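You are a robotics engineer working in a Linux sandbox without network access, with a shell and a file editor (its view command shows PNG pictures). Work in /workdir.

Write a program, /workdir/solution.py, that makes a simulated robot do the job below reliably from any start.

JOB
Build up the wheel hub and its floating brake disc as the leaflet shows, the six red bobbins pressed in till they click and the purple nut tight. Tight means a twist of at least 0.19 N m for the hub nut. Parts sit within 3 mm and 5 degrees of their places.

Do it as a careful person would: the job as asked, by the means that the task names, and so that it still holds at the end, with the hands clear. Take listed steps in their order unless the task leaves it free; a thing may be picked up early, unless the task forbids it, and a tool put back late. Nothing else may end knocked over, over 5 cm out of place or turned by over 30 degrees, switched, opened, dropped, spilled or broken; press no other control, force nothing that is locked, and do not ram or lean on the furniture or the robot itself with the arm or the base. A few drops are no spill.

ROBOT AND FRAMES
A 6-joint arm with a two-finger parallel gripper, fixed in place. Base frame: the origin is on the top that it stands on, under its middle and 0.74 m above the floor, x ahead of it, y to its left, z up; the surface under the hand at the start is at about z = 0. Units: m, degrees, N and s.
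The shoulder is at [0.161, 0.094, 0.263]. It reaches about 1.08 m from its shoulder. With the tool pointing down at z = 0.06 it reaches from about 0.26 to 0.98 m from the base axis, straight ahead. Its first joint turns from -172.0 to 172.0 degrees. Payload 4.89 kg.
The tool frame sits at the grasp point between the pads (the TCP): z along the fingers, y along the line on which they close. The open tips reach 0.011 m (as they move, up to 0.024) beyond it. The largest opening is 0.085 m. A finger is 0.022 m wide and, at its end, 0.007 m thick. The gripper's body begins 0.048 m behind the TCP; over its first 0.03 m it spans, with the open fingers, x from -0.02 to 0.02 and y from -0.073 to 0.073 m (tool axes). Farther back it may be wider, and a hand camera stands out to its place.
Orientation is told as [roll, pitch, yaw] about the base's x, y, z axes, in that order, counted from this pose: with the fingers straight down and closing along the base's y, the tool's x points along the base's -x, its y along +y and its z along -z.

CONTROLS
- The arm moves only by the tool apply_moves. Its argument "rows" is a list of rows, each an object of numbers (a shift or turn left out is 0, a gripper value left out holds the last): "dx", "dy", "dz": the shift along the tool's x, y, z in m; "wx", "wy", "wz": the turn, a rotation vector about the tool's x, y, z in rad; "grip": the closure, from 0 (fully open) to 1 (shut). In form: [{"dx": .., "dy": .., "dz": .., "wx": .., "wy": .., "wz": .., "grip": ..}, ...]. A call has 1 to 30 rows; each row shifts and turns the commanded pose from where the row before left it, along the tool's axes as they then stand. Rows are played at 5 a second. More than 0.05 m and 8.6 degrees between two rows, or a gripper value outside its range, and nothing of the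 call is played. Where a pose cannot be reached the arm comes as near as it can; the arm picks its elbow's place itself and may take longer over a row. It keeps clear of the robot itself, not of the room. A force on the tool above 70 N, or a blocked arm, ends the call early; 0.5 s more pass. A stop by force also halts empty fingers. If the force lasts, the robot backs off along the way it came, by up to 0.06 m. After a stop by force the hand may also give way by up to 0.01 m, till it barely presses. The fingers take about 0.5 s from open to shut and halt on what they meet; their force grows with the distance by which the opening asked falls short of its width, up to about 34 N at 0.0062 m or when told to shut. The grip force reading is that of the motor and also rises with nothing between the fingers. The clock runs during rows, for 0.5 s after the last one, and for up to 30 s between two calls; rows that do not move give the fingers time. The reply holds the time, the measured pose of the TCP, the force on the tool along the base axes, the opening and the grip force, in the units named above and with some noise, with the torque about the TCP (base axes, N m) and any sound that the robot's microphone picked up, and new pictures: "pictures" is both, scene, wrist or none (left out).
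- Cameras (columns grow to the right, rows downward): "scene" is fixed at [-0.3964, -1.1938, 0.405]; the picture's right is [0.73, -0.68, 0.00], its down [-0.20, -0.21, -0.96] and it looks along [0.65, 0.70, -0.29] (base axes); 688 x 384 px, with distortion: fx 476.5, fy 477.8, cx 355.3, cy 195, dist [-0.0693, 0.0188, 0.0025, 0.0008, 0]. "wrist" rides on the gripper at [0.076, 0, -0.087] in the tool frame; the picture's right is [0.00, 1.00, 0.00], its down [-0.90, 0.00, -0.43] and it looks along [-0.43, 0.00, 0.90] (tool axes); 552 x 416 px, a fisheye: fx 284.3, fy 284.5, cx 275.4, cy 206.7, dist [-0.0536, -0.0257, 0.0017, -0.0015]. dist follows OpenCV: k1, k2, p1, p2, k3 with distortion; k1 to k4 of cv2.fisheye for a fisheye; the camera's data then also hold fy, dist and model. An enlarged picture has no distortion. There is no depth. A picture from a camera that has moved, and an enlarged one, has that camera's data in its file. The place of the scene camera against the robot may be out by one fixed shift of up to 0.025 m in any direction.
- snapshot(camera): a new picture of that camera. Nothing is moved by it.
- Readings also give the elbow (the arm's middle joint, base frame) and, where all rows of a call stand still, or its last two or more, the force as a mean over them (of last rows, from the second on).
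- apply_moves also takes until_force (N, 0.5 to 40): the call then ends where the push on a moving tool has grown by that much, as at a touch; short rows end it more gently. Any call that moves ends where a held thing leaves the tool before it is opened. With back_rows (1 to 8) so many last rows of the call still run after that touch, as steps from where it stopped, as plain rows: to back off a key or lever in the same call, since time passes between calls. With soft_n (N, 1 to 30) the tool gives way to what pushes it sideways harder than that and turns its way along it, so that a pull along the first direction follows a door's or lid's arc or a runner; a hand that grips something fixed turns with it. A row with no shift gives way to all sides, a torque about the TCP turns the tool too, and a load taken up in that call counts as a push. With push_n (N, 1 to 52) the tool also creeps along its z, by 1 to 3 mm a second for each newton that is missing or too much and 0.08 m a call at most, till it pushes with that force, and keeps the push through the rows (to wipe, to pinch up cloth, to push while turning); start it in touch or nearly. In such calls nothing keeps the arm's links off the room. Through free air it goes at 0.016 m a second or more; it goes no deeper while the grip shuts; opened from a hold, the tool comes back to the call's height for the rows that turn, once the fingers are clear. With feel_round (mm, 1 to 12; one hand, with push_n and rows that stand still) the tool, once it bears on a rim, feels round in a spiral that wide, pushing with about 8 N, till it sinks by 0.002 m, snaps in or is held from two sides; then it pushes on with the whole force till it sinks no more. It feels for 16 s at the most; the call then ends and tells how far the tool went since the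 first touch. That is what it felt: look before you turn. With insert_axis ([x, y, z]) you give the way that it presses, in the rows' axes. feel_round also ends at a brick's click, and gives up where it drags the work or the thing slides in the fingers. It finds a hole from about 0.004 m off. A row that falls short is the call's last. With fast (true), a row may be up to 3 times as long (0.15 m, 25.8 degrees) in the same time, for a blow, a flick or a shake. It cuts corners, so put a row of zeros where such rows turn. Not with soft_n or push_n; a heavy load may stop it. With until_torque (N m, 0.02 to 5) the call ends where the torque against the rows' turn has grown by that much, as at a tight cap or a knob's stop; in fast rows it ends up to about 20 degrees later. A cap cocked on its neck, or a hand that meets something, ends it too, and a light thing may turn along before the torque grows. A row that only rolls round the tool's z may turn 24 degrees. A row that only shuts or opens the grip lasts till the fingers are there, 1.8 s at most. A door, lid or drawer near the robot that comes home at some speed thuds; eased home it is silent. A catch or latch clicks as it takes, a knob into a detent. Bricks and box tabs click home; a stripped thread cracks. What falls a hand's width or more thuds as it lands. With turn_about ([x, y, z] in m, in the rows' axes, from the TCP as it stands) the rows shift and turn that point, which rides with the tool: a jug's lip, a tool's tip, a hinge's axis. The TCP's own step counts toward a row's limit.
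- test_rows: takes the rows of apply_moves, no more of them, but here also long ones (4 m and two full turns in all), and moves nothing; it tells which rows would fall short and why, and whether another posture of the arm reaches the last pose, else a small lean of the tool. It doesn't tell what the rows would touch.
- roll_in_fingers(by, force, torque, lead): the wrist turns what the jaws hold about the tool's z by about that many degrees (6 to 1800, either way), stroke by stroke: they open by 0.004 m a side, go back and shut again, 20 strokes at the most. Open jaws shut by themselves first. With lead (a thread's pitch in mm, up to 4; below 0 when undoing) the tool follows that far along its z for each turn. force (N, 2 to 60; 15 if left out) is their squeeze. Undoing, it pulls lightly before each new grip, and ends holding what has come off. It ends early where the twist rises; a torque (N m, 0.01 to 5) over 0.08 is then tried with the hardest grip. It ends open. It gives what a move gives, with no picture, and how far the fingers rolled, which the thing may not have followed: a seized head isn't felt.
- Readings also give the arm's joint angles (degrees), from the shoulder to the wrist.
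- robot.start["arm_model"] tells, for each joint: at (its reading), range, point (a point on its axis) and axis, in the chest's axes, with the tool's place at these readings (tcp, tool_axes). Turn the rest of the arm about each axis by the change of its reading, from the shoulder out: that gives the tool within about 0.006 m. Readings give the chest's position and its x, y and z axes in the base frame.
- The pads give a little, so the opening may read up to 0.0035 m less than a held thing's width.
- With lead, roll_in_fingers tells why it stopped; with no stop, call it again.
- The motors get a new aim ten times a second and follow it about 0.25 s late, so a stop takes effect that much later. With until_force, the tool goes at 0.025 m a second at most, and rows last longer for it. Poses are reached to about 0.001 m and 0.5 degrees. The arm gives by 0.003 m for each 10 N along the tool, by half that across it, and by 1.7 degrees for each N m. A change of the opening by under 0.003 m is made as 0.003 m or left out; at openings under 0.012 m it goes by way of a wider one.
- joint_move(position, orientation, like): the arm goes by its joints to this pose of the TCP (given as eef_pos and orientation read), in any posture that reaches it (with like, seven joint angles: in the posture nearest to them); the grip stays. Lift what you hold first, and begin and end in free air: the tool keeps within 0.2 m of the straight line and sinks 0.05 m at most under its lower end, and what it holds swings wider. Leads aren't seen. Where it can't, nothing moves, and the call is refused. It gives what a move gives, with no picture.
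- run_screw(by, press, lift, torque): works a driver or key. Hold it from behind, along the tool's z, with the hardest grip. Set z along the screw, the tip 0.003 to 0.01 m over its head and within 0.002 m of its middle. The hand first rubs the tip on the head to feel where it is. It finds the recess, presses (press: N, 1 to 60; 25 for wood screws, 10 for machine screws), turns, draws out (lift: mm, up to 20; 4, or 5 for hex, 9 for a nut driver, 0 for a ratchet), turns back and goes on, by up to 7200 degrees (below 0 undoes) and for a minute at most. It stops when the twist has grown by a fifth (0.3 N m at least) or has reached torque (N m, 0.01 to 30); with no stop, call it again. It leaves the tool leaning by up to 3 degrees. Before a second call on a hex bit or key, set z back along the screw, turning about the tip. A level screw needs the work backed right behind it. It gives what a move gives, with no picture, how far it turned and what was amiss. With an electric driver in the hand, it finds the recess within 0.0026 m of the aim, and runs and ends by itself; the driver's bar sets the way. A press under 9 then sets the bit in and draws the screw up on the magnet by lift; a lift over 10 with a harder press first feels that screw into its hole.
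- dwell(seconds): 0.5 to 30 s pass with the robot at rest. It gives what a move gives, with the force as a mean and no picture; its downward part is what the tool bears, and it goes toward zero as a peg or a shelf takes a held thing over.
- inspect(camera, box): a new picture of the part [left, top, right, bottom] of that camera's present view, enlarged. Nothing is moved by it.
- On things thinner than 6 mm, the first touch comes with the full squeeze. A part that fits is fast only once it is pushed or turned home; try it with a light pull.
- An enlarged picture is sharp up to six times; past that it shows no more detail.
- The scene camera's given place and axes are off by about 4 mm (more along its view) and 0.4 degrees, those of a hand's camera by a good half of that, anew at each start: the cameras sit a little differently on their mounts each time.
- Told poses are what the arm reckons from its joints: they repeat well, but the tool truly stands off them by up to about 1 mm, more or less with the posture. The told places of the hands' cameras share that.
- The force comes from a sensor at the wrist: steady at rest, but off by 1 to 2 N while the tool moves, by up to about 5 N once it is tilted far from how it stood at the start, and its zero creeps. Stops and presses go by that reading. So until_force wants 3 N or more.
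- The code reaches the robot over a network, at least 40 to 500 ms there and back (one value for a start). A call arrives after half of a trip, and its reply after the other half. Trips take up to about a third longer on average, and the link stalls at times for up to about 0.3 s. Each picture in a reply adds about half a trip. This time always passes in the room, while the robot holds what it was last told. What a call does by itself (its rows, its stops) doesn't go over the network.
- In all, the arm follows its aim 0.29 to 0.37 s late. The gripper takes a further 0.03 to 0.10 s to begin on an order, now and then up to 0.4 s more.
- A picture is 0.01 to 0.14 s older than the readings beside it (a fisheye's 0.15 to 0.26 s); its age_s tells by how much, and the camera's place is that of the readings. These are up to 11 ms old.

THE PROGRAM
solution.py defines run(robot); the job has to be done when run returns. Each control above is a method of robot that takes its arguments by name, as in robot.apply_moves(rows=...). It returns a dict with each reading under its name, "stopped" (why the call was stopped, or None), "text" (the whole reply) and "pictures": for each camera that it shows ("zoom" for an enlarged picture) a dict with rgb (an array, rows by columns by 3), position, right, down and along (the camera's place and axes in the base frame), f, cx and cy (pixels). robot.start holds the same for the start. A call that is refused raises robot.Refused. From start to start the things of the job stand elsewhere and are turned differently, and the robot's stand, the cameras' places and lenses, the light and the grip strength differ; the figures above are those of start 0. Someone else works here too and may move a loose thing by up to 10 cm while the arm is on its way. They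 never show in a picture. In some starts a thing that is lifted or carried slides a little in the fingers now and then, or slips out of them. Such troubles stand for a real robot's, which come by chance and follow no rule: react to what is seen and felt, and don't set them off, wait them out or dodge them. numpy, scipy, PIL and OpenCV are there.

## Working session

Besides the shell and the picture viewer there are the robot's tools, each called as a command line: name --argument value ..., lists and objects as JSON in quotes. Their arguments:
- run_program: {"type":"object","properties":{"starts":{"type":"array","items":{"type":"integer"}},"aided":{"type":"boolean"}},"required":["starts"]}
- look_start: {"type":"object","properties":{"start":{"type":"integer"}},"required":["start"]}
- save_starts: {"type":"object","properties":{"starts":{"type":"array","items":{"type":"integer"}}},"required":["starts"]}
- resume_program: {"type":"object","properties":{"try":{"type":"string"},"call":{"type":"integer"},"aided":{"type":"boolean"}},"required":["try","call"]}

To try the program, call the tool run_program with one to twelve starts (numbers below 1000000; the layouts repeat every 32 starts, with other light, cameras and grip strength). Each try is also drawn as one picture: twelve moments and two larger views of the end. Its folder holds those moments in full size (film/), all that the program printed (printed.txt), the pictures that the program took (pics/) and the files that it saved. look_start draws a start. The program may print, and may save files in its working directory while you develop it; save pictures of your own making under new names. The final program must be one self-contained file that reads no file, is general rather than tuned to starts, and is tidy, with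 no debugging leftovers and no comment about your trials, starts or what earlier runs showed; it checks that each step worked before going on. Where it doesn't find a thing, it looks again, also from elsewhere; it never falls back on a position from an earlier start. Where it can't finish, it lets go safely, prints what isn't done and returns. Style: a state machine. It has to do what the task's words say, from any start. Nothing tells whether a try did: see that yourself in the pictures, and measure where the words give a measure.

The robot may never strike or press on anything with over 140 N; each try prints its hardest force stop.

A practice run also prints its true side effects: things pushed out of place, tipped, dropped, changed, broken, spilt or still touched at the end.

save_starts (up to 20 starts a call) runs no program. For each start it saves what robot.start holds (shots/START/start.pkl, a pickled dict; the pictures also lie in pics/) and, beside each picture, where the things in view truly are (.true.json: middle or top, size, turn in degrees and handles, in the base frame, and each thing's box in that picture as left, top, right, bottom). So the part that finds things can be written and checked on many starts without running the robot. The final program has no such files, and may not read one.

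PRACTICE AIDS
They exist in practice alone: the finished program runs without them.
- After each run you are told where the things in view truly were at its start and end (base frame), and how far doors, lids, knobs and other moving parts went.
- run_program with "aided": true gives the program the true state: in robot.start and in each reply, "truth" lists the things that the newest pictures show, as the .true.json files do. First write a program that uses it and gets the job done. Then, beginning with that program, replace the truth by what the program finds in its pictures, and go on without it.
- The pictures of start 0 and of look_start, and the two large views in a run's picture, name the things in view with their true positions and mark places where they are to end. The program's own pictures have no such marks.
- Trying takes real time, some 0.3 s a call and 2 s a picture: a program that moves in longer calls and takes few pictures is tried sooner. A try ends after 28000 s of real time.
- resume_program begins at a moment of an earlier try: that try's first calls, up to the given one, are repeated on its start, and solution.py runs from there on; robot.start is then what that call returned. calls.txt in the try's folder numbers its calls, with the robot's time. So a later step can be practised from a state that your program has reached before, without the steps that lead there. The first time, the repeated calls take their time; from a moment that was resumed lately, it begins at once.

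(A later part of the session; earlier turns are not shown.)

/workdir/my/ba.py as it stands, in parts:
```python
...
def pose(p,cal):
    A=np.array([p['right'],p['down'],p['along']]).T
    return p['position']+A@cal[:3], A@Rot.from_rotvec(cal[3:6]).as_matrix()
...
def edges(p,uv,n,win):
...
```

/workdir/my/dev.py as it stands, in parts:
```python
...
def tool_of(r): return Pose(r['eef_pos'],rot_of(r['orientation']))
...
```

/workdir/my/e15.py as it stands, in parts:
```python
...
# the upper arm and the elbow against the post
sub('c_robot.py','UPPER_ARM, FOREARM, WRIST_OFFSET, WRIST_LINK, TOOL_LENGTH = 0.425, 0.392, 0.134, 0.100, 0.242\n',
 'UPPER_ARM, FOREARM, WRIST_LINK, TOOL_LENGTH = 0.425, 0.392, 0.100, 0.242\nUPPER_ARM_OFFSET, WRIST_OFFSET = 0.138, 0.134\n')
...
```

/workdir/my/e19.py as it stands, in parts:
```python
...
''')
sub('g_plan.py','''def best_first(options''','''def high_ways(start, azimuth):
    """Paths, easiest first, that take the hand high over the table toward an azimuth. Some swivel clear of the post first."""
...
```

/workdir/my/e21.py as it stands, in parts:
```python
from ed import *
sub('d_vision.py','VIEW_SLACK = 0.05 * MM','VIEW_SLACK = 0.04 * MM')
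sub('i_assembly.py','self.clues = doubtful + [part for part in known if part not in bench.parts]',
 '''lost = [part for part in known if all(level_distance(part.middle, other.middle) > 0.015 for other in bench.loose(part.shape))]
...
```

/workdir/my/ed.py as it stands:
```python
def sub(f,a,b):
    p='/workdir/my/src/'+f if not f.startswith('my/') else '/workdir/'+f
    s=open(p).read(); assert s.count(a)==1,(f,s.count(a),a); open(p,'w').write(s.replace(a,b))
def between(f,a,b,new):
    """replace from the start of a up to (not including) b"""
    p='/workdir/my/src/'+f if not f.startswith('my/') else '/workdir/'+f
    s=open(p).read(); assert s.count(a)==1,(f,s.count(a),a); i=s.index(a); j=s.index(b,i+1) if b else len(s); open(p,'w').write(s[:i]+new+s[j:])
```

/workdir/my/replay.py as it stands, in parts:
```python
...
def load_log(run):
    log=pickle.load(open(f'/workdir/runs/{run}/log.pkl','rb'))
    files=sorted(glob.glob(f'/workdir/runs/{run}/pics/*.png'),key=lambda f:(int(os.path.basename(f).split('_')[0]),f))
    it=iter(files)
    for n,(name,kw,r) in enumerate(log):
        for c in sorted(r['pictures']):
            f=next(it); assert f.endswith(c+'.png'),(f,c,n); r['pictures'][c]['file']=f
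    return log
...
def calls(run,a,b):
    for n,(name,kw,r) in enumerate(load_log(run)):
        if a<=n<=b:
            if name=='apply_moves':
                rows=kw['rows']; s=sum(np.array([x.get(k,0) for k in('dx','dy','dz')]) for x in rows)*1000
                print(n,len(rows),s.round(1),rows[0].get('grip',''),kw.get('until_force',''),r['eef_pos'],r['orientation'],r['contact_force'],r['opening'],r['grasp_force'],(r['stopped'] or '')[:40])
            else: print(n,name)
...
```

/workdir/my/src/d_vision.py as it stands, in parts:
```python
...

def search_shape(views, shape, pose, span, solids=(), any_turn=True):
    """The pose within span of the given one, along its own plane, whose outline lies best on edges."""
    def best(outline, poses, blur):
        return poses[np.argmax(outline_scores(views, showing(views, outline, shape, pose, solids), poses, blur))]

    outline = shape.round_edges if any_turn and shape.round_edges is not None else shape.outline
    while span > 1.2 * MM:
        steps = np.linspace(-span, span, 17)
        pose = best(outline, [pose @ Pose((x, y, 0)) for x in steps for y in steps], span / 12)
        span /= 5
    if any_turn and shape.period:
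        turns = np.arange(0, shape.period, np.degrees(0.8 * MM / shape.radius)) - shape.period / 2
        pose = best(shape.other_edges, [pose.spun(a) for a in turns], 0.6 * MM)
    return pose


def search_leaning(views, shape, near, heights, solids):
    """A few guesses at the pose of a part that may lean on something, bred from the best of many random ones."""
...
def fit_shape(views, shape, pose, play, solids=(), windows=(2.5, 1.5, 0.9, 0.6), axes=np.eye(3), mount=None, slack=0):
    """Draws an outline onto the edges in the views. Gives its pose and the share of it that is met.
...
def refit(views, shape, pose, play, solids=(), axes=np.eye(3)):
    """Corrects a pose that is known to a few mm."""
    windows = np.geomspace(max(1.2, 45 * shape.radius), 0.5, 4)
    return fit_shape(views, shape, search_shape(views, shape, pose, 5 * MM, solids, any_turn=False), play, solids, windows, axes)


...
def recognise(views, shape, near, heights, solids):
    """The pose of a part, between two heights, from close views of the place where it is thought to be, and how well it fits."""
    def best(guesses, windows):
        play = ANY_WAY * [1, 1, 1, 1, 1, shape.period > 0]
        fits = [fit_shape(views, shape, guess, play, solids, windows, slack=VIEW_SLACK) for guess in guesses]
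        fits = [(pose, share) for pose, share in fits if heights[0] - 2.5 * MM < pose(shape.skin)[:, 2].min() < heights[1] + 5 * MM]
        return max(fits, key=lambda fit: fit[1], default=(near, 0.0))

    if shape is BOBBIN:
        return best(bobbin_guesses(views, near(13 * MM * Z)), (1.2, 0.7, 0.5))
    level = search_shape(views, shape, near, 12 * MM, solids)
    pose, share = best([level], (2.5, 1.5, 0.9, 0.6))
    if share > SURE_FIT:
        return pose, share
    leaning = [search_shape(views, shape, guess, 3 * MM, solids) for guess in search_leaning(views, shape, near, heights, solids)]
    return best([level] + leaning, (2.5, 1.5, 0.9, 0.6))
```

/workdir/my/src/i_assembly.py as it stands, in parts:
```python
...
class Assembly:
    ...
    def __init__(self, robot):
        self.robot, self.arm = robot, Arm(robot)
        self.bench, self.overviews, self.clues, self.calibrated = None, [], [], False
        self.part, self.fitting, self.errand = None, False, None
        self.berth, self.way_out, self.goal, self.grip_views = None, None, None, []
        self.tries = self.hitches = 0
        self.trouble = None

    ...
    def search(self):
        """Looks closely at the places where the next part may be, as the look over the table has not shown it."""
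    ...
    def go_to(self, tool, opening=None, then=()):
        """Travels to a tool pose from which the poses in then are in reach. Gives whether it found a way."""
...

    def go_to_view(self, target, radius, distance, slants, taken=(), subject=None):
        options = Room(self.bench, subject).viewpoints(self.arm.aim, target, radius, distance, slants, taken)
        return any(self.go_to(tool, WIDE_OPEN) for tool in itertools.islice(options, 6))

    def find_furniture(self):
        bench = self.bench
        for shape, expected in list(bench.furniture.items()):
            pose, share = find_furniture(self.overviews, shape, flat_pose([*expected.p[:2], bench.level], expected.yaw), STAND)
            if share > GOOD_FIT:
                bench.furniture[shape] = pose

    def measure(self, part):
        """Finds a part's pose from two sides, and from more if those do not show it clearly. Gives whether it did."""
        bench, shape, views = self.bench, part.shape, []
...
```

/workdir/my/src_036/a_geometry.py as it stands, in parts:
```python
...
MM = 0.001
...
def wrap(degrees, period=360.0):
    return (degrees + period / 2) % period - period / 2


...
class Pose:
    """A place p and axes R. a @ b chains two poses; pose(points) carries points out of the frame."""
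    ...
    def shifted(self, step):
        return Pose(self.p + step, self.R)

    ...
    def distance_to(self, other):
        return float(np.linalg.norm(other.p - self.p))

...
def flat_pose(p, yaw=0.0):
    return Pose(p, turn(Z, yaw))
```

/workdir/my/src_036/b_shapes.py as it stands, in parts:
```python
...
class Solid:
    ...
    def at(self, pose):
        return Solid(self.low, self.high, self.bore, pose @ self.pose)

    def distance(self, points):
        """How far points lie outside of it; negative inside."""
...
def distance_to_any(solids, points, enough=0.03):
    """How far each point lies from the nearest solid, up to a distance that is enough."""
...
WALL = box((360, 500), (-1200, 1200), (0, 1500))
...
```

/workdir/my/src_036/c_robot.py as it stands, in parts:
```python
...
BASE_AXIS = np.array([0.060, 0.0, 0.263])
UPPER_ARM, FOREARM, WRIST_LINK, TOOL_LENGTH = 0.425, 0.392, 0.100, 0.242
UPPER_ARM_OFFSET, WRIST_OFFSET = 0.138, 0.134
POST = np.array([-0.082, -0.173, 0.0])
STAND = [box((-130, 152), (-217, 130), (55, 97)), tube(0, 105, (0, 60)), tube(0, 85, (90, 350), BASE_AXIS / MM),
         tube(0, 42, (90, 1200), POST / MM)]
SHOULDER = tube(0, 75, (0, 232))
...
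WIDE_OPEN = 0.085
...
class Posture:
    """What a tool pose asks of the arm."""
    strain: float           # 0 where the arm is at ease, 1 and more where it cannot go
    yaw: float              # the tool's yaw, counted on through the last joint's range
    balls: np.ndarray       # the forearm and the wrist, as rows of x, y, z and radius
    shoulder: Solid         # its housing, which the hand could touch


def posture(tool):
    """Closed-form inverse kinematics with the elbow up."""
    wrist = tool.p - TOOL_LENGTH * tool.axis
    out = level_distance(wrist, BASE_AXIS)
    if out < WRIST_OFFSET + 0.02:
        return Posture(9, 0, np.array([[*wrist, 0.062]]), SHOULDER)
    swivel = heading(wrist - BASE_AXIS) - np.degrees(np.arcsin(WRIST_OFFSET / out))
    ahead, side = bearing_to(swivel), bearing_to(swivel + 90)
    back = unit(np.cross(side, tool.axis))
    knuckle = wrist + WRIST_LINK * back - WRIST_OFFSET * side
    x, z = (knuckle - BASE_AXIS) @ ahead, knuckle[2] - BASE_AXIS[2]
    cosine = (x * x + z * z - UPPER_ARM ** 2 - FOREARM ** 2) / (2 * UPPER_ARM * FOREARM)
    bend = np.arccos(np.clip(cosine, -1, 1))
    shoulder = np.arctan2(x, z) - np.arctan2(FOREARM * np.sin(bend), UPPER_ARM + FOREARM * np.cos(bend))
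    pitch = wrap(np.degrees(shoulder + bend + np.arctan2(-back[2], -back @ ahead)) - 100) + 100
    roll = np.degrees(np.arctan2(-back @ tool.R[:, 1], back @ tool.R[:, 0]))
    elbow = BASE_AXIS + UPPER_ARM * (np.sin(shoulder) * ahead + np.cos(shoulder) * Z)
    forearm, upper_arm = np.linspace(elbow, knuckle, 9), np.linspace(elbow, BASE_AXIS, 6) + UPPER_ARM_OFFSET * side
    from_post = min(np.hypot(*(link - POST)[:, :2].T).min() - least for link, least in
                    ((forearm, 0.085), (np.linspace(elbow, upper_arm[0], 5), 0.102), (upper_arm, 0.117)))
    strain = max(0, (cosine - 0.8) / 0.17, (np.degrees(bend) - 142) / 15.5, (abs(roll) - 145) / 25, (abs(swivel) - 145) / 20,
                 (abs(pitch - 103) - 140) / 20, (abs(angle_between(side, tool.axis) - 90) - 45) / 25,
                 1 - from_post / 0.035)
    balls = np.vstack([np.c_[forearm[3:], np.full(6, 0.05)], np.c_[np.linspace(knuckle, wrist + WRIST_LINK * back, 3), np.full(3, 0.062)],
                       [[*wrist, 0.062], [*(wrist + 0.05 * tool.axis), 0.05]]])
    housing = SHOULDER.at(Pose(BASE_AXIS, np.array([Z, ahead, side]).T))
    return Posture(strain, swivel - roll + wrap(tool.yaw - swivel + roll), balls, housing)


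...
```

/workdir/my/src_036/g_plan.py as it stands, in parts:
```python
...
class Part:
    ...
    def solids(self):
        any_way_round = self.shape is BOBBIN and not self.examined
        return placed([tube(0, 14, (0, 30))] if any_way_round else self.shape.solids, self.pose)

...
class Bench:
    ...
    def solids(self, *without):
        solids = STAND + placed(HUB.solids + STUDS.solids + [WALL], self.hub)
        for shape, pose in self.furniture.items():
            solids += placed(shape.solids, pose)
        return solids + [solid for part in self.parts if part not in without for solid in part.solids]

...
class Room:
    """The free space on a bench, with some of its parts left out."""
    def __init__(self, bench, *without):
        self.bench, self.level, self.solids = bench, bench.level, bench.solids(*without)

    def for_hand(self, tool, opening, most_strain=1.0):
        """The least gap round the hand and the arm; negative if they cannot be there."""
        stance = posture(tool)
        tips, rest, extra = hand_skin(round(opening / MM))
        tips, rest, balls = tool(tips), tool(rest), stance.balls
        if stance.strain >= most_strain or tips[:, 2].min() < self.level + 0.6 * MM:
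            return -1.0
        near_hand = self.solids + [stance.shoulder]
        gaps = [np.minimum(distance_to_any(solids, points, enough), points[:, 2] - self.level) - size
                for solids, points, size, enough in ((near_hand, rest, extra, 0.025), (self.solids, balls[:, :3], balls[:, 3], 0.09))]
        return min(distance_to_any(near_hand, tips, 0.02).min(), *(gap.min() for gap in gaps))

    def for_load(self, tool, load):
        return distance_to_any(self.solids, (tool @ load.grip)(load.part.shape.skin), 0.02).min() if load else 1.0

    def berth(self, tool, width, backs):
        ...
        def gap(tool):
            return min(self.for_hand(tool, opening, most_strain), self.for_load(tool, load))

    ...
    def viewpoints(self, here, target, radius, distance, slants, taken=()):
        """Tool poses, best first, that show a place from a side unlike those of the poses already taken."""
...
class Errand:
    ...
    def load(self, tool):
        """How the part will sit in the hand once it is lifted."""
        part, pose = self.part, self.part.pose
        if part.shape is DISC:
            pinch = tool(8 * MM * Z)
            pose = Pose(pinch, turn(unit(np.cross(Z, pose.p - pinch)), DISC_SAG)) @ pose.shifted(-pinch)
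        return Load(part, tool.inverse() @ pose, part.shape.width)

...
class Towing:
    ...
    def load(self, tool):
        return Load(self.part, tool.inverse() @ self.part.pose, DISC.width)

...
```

```bash
cd /workdir; cut -c1-230 runs/037_start107/dev.txt | head -24; cd my; python3 - <<'EOF'
from replay import *
calls('037_start107',0,22)
L=load_log('037_start107')
for n,(a,k,r) in enumerate(L):
    if r.get('stopped'): print(n,r['text']); break
print([(n,r['joint angles']) for n,(a,k,r) in enumerate(L[:22]) if a=='apply_moves'])
EOF
```

```text
#0 0s seek_hub 
#5 8s survey 
      #10 p=[0.2988, 0.1727, 0.2751] F=[0.1, -0.2, -0.1] M=[0.02, 0.01, -0.02] stopped in row 8: the arm was blocked (upper arm on something outside)
Hitch in survey: the arm did not get through (stopped in row 8: the arm was blocked (upper arm on something outside); the commanded pose is now the measured one)
#10 18s recover 
#10 18s survey 
      #15 p=[0.2863, 0.199, 0.2655] F=[0.3, -0.3, -0.1] M=[0.03, 0.03, 0.0] stopped in row 7: the arm was blocked (upper arm on something outside)
Hitch in survey: the arm did not get through (stopped in row 7: the arm was blocked (upper arm on something outside); the commanded pose is now the measured one)
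#15 25s recover 
#15 25s survey 
      #20 p=[0.2996, 0.1718, 0.2754] F=[-0.3, -0.1, 0.2] M=[0.0, -0.05, -0.01] stopped in row 8: the arm was blocked (upper arm on something outside)
Hitch in survey: the arm did not get through (stopped in row 8: the arm was blocked (upper arm on something outside); the commanded pose is now the measured one)
#20 34s recover 
#20 34s survey 
      #25 p=[0.2866, 0.1993, 0.2657] F=[-0.3, -0.1, 0.5] M=[0.01, -0.05, -0.01] stopped in row 7: the arm was blocked (upper arm on something outside)
Hitch in survey: the arm did not get through (stopped in row 7: the arm was blocked (upper arm on something outside); the commanded pose is now the measured one)
#25 41s recover 
#25 41s survey 
      #30 p=[0.299, 0.1716, 0.2758] F=[0.3, 0.0, 0.6] M=[0.0, 0.02, -0.01] stopped in row 8: the arm was blocked (upper arm on something outside)
Hitch in survey: the arm did not get through (stopped in row 8: the arm was blocked (upper arm on something outside); the commanded pose is now the measured one)
#30 50s recover 
#30 50s survey 
      #35 p=[0.2871, 0.1992, 0.2663] F=[-0.1, 0.1, -0.1] M=[-0.03, -0.02, -0.01] stopped in row 7: the arm was blocked (upper arm on something outside)
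Hitch in survey: the arm did not get through (stopped in row 7: the arm was blocked (upper arm on something outside); the commanded pose is now the measured one)
0 start
1 test_rows
2 19 [159.3 101.3 -53.7]   [0.2102, 0.4096, 0.3802] [-0.1, 0.3, 62.7] [0.5, 0.0, 0.5] 0.0853 0.1 
3 test_rows
4 9 [ 43.8 141.3  20. ]   [0.0614, 0.4158, 0.3596] [0.0, 0.0, 81.6] [0.6, 0.1, 0.0] 0.0853 0.1 
5 snapshot
6 test_rows
7 25 [ 192.9 -299.7   96.1]   [0.305, 0.1674, 0.2822] [-0.1, 5.7, 75.2] [0.1, 0.0, 0.6] 0.0853 0.1 
8 snapshot
9 test_rows
10 25 [-84.4  73.7  29.6]   [0.2988, 0.1727, 0.2751] [0.7, 3.4, 90.3] [0.1, -0.2, -0.1] 0.0853 0.0 stopped in row 8: the arm was blocked (u
11 test_rows
12 16 [ 14.9 -83.3  -6.1]   [0.3834, 0.199, 0.2821] [-0.3, 5.6, 150.1] [-0.2, 0.1, -0.1] 0.0853 0.1 
13 snapshot
14 test_rows
15 12 [-192.3   58.6   27.7]   [0.2863, 0.199, 0.2655] [0.3, -2.0, 165.7] [0.3, -0.3, -0.1] 0.0853 0.2 stopped in row 7: the arm was blocked (u
16 test_rows
17 22 [ 33.7   1.7 -15.5]   [0.3056, 0.167, 0.2819] [0.2, 5.5, 74.9] [0.1, -0.3, 0.3] 0.0853 0.0 
18 snapshot
19 test_rows
20 25 [-84.4  73.7  29.6]   [0.2996, 0.1718, 0.2754] [0.5, 3.6, 90.0] [-0.3, -0.1, 0.2] 0.0853 0.0 stopped in row 8: the arm was blocked (u
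21 test_rows
22 16 [ 13.6 -83.1  -5.7]   [0.3833, 0.1992, 0.2818] [0.2, 5.4, 150.2] [0.2, -0.3, 0.2] 0.0853 0.1 
10 time: 17.6
eef_pos: [0.2988, 0.1727, 0.2751]
orientation: [0.7, 3.4, 90.3]
contact_force: [0.1, -0.2, -0.1]
moment: [0.02, 0.01, -0.02]
opening: 0.0853
grasp_force: 0.0
joint angles: [11.7, -27.9, 0.0, 135.7, 106.4, 93.2, -78.6]
elbow: [-0.136, -0.0329, 0.6389]
joints allow a turn about the tool's z of: [250.0, -90.0]
the upper arm leant on something, up to 98 N
chest position: [-0.0, 0.0, 0.2631]
chest axes: [[1.0, 0.0, 0.0], [0.0, 1.0, 0.0], [0.0, 0.0, 1.0]]
hardest press of base, trunk or arm so far: 96 N
stops so far: 1
stopped in row 8: the arm was blocked (upper arm on something outside); the commanded pose is now the measured one
[(2, [52.1, -9.6, 0.0, 108.3, 98.5, 90.2, -10.6]), (4, [71.0, -12.4, 0.0, 113.6, 101.3, 90.0, -10.7]), (7, [12.1, -26.5, 0.0, 133.7, 104.8, 95.1, -63.0]), (10, [11.7, -27.9, 0.0, 135.7, 106.4, 93.2, -78.6]), (12, [13.4, -15.9, 0.0, 129.4, 117.7, 93.6, -136.8]), (15, [14.3, -26.9, 0.0, 136.5, 107.6, 89.3, -151.4]), (17, [11.7, -26.3, 0.0, 133.6, 104.6, 94.8, -63.1]), (20, [11.7, -27.8, 0.0, 135.6, 106.5, 93.4, -78.2])]
```

View /workdir/runs/037_start107/film.png

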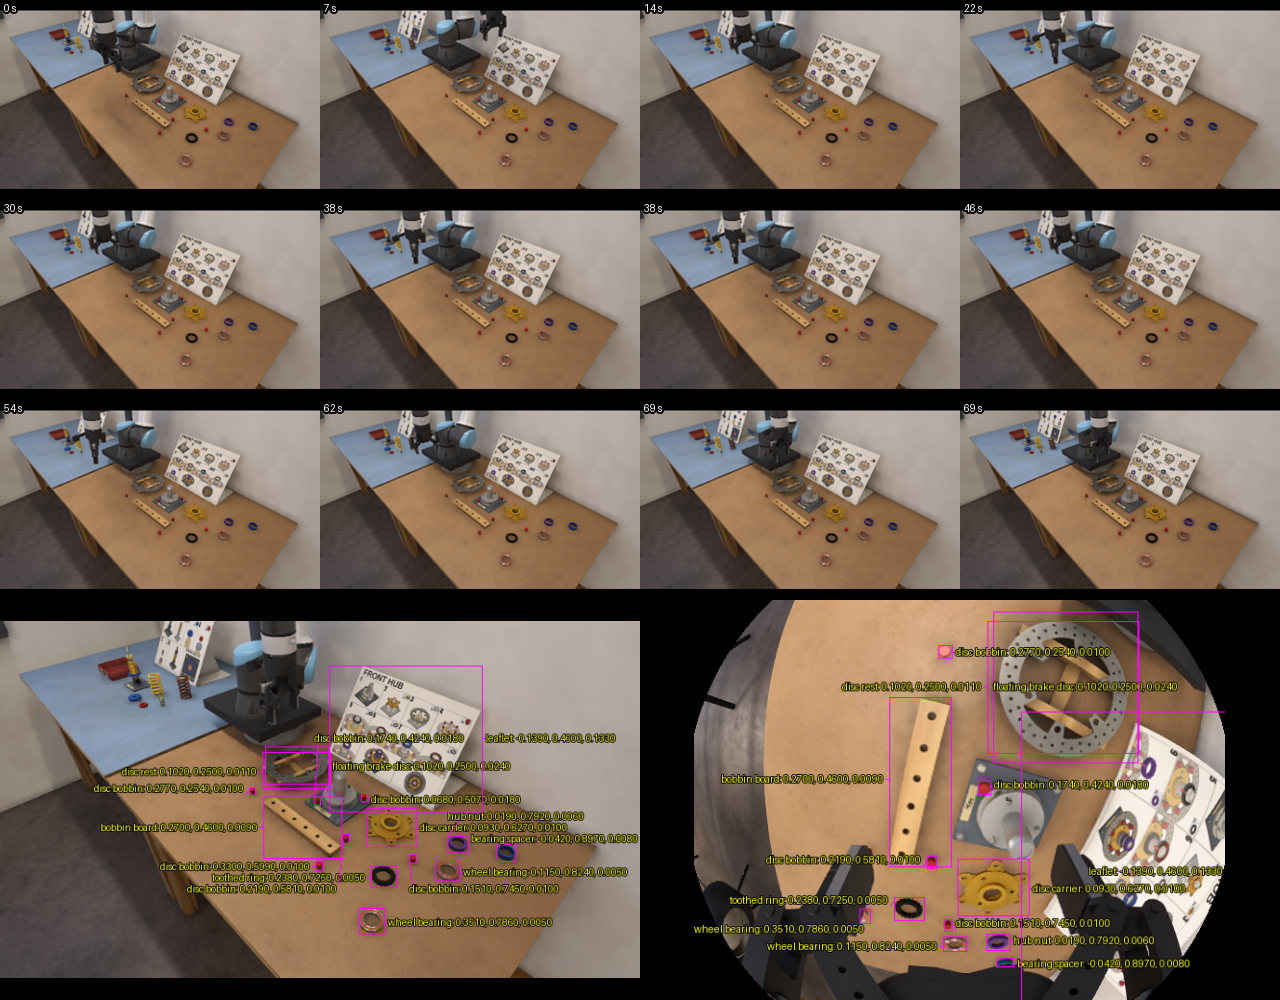

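```bash
cd /workdir/my; cat > e22.py <<'EOF'
from ed import *
sub('c_robot.py','''    shoulder: Solid         # its housing, which the hand could touch
''','''    elbow: np.ndarray       # the two ends of its housing, which could touch the wall
    shoulder: Solid         # its housing, which the hand could touch
''')
sub('c_robot.py','np.array([[*wrist, 0.062]]), SHOULDER)','np.array([[*wrist, 0.062]]), BASE_AXIS[None], SHOULDER)')
sub('c_robot.py','''    return Posture(strain, swivel - roll + wrap(tool.yaw - swivel + roll), balls, housing)''',
'''    yaw = swivel - roll + wrap(tool.yaw - swivel + roll)
    return Posture(strain, yaw, balls, np.array([elbow, elbow + 0.17 * side]), housing)''')
sub('c_robot.py','''UPPER_ARM_OFFSET, WRIST_OFFSET = 0.138, 0.134
''','''UPPER_ARM_OFFSET, WRIST_OFFSET = 0.138, 0.134
ELBOW_RADIUS = 0.088
''')
sub('g_plan.py','''        self.bench, self.level, self.solids = bench, bench.level, bench.solids(*without)
''','''        self.bench, self.level, self.solids = bench, bench.level, bench.solids(*without)
        self.wall = WALL.at(bench.hub)
''')
between('g_plan.py','''        near_hand = self.solids + [stance.shoulder]''','''    def for_load(self''','''        near_hand = self.solids + [stance.shoulder]
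        gaps = [distance_to_any(near_hand, tips, 0.02),
                np.minimum(distance_to_any(near_hand, rest, 0.025), rest[:, 2] - self.level) - extra,
                np.minimum(distance_to_any(self.solids, balls[:, :3], 0.09), balls[:, 2] - self.level) - balls[:, 3],
                self.wall.distance(stance.elbow) - ELBOW_RADIUS]
        return min(gap.min() for gap in gaps)

''')
between('i_assembly.py','''    def go_to_view(self''','''    def find_furniture(self''','''    def go_to_view(self, target, radius, distance, slants, taken=(), subject=None):
        """Goes where the camera shows a place well, shunning poses on the way to which the arm was once stopped."""
        options = Room(self.bench, subject).viewpoints(self.arm.aim, target, radius, distance, slants, taken)
        options = (tool for tool in options if all(tool.distance_to(other) > 0.08 for other in self.shunned))
        for tool in itertools.islice(options, 6):
            self.shunned.append(tool)
            arrived = self.go_to(tool, WIDE_OPEN)
            self.shunned.pop()
            if arrived:
                return True
        return False

''')
sub('i_assembly.py','''self.bench, self.overviews, self.clues, self.calibrated = None, [], [], False
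''','''self.bench, self.calibrated = None, False
        self.overviews, self.clues, self.shunned = [], [], []
''')
EOF
python3 e22.py; cat > t_wall.py <<'EOF'
from dev import *
for d in sorted(sum((glob.glob('/workdir/runs/'+g) for g in sys.argv[1:]),[])):
    try: L=pickle.load(open(d+'/log.pkl','rb'))
    except Exception: continue
    msgs={l[:60] for a,k,r in L for l in r['text'].splitlines() if 'leant' in l or 'hardest press' in l}
    f=glob.glob(d+'/dev.txt')+glob.glob(d+'/printed.txt')
    m=re.search(r'hub \((.*?)\)y(.*?)t',open(f[0]).read())
    hub=flat_pose(np.array(m[1].split(','),float)/1000,float(m[2])) if m else flat_pose([.12,.46,0],180) if '107' in d else None
    if not hub: continue
    w=WALL.at(hub); g=[(w.distance(posture(tool_of(r)).elbow).min()-ELBOW_RADIUS,n) for n,(a,k,r) in enumerate(L) if a=='apply_moves']
    if msgs or min(g)[0]<0.06: print(d[14:],[(round(x*1000),n) for x,n in sorted(g)[:8]],list(msgs)[:2])
EOF
python3 t_wall.py '01[89]*' '02[0-6]*' '03[5-9]*'; timeout 500 python3 tp.py 11 14
```

```text
018_start11 [(-11, 6), (22, 3), (29, 584), (35, 142), (35, 145), (36, 141), (38, 1), (39, 153)] []
026_start14 [(3, 6), (9, 313), (9, 314), (20, 127), (22, 128), (27, 3), (30, 570), (37, 1)] []
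037_start107 [(-30, 40), (-17, 30), (-17, 35), (-17, 20), (-17, 10), (-17, 15), (-17, 25), (-9, 37)] ['the upper arm leant on something, up to 66 N', 'the upper arm leant on something, up to 64 N']
11 P:bobb | P:bobb | carr c0>10 | brak l10>11 c0>16 | bobb c0>10 | bobb c0>10 | bobb c0>10 | bobb c0>10 | bobb c0>10 | bobb c0>10 | toot c0>12 | bear c0>14 | spac c0>10 | bear | nut 10s
14 P:bobb | P:bobb | carr c0>10 | brak c0>16 slide15 | bobb c0>10 | bobb c0>10 | bobb c0>10 | bobb c0>10 | bobb c0>10 | bobb c0>10 | toot c0>12 | bear c0>14 | spac c0>10 | bear | nut l10>10 10s
```

```bash
cd /workdir; python3 my/health.py '037*'; for s in 100 103 108; do echo == $s; grep -B4 -A0 -E "Hitch in (pick|examine)|no way" runs/037_start$s/dev.txt | cut -c1-130; done
```

```text
037_start100 low13 park4 press6/6@31 roll-T surv7 srch0 F: fit: rec.bobb.00 rec.bobb.00
037_start101 low13 park3 press6/6@27 roll-T surv2 srch0 F: fit: rec.bobb.00 rec.bobb.00
037_start102 low13 park3 press6/6@32 roll-T surv1 srch0 F: fit:
037_start103 low13 park3 press6/6@32 roll-T surv2 srch0 F: fit: ref.carr.05
037_start104 low13 park5 press6/6@34 roll-T surv4 srch0 F: fit: rec.spac.00 rec.spac.00
037_start105 low13 park7 press6/6@24 roll-T surv3 srch0 F: fit: rec.bobb.00 rec.bobb.00
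037_start106 low13 park1 press6/6@31 roll-T surv2 srch0 F: fit:
037_start107 low0 park0 press0/0@0 roll surv7 srch0 F: fit:
037_start108 low13 park5 press6/6@31 roll-T surv3 srch0 F: fit: ref.bear.00
037_start53 low13 park3 press6/6@30 roll-T surv1 srch0 F: fit:
== 100
   left at (460.0,-99.7,16.7)y-200.1t107.9 goal (459.8,-99.6,17.7)y-200.4t108.0
#363 688s examine bobbin
   rec bobb (90.5,-753.9,0.3)y0.0t0.0 d=[0.0,0.0,0.0] a=0.0 s=0.00
   rec bobb (90.5,-753.9,0.3)y0.0t0.0 d=[0.0,0.0,0.0] a=0.0 s=0.00
Hitch in examine: the bobbin is not where it was seen
--
   rec bobb (62.9,-670.8,9.6)y-122.1t91.2 d=[0.3,13.1,9.3] a=91.2 s=0.76 err=[0.9,0.2,0.4]
#404 776s approach bobbin
   park lean 45 yaw -90 open 31 cost 2
   ref bobb (62.8,-670.8,5.2)y-121.2t91.2 d=[-0.0,0.0,-4.4] a=0.9 s=0.75 err=[1.0,0.2,-4.0]
Hitch in pick: the bobbin is no longer where it was
--
   rec bobb (63.0,-671.0,9.4)y-99.6t90.7 d=[0.2,-0.1,-0.1] a=0.5 s=0.86 err=[1.1,0.0,0.3]
#434 841s approach bobbin
   park lean 45 yaw -90 open 31 cost 2
   ref bobb (62.5,-670.9,5.7)y-98.5t90.7 d=[-0.5,0.0,-3.7] a=1.1 s=0.73 err=[0.8,0.1,-3.4]
Hitch in pick: the bobbin is no longer where it was
--
   park lean 45 yaw -90 open 31 cost 2
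   ref bobb (62.5,-671.0,6.6)y-102.8t90.8 d=[-0.1,0.1,-2.5] a=1.2 s=0.78 err=[0.7,0.0,-2.6]
#474 930s carry bobbin
   ref bobb (23.1,-736.8,30.1)y-21.8t4.6 d=[0.8,4.8,0.1] a=4.5 s=0.85 err=[-0.1,1.5,0.0]
Hitch in carry: there is no way to put the bobbin down
== 103
   rec carr (394.1,-598.7,0.1)y23.8t0.2 d=[-0.5,-0.6,0.1] a=0.2 s=0.89 err=[-0.9,0.3,-0.4]
#90 187s approach carrier
   fit lean 0 yaw -126 open 68 cost 0
   ref carr (390.5,-607.8,0.1)y22.6t0.0 d=[-3.6,-9.0,0.0] a=0.0 s=0.05
Hitch in pick: the carrier is no longer where it was
== 108
   rec bear (438.6,-914.0,0.3)y-0.4t0.3 d=[0.1,-0.3,0.4] a=0.3 s=0.92 err=[1.6,0.0,0.3]
#599 1261s approach bearing
   park lean 30 yaw -60 open 69 cost 0
   ref bear (442.9,-917.1,0.3)y-0.4t0.0 d=[4.4,-3.2,0.0] a=0.0 s=0.00
Hitch in pick: the bearing is no longer where it was
```

```bash
cd /workdir/my; grep -c "ELBOW_RADIUS" src/c_robot.py src/g_plan.py; cat > e23.py <<'EOF'
from ed import *
sub('d_vision.py','''def search_shape(views, shape, pose, span, solids=(), any_turn=True):
    """The pose within span of the given one, along its own plane, whose outline lies best on edges."""
''','''def search_shape(views, shape, pose, span, solids=(), any_turn=True, axes=np.eye(3)):
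    """The pose within span of the given one, along the first two axes, whose outline lies best on edges."""
''')
sub('d_vision.py','[pose @ Pose((x, y, 0)) for x in steps for y in steps]','[pose.shifted(axes @ (x, y, 0)) for x in steps for y in steps]')
sub('d_vision.py','''    return fit_shape(views, shape, search_shape(views, shape, pose, 5 * MM, solids, any_turn=False), play, solids, windows, axes)
''','''    rough = search_shape(views, shape, pose, 5 * MM, solids, any_turn=False, axes=axes)
    return fit_shape(views, shape, rough, play, solids, windows, axes)
''')
sub('d_vision.py','''    level = search_shape(views, shape, near, 12 * MM, solids)
''','''    level = search_shape(views, shape, near, 12 * MM, solids, axes=near.R)
''')
sub('d_vision.py','''    leaning = [search_shape(views, shape, guess, 3 * MM, solids) for guess in search_leaning(views, shape, near, heights, solids)]
''','''    leaning = [search_shape(views, shape, guess, 3 * MM, solids, axes=guess.R)
               for guess in search_leaning(views, shape, near, heights, solids)]
''')
EOF
python3 e23.py; grep -n "search_shape(" src/*.py | cut -c1-150; cd ..; python3 my/build.py
```

```text
src/c_robot.py:1
src/g_plan.py:1
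src/d_vision.py:177:def search_shape(views, shape, pose, span, solids=(), any_turn=True, axes=np.eye(3)):
src/d_vision.py:260:    rough = search_shape(views, shape, pose, 5 * MM, solids, any_turn=False, axes=axes)
src/d_vision.py:326:    level = search_shape(views, shape, near, 12 * MM, solids, axes=near.R)
src/d_vision.py:330:    leaning = [search_shape(views, shape, guess, 3 * MM, solids, axes=guess.R)
src/e_find.py:91:        pose = search_shape(views, HUB, flat_pose(place + [x, y, 0]), 12 * MM)
src/e_find.py:112:    tries = [search_shape(views, shape, near.spun(a), span, solids, any_turn=False) for a in (-6, 0, 6) for span in (0.05, 0.13)]
src/e_find.py:147:                pose, share = fit_shape(views, shape, search_shape(views, shape, rough, 8 * MM, solids), ON_A_LEVEL, solids, windows
2028 lines
```

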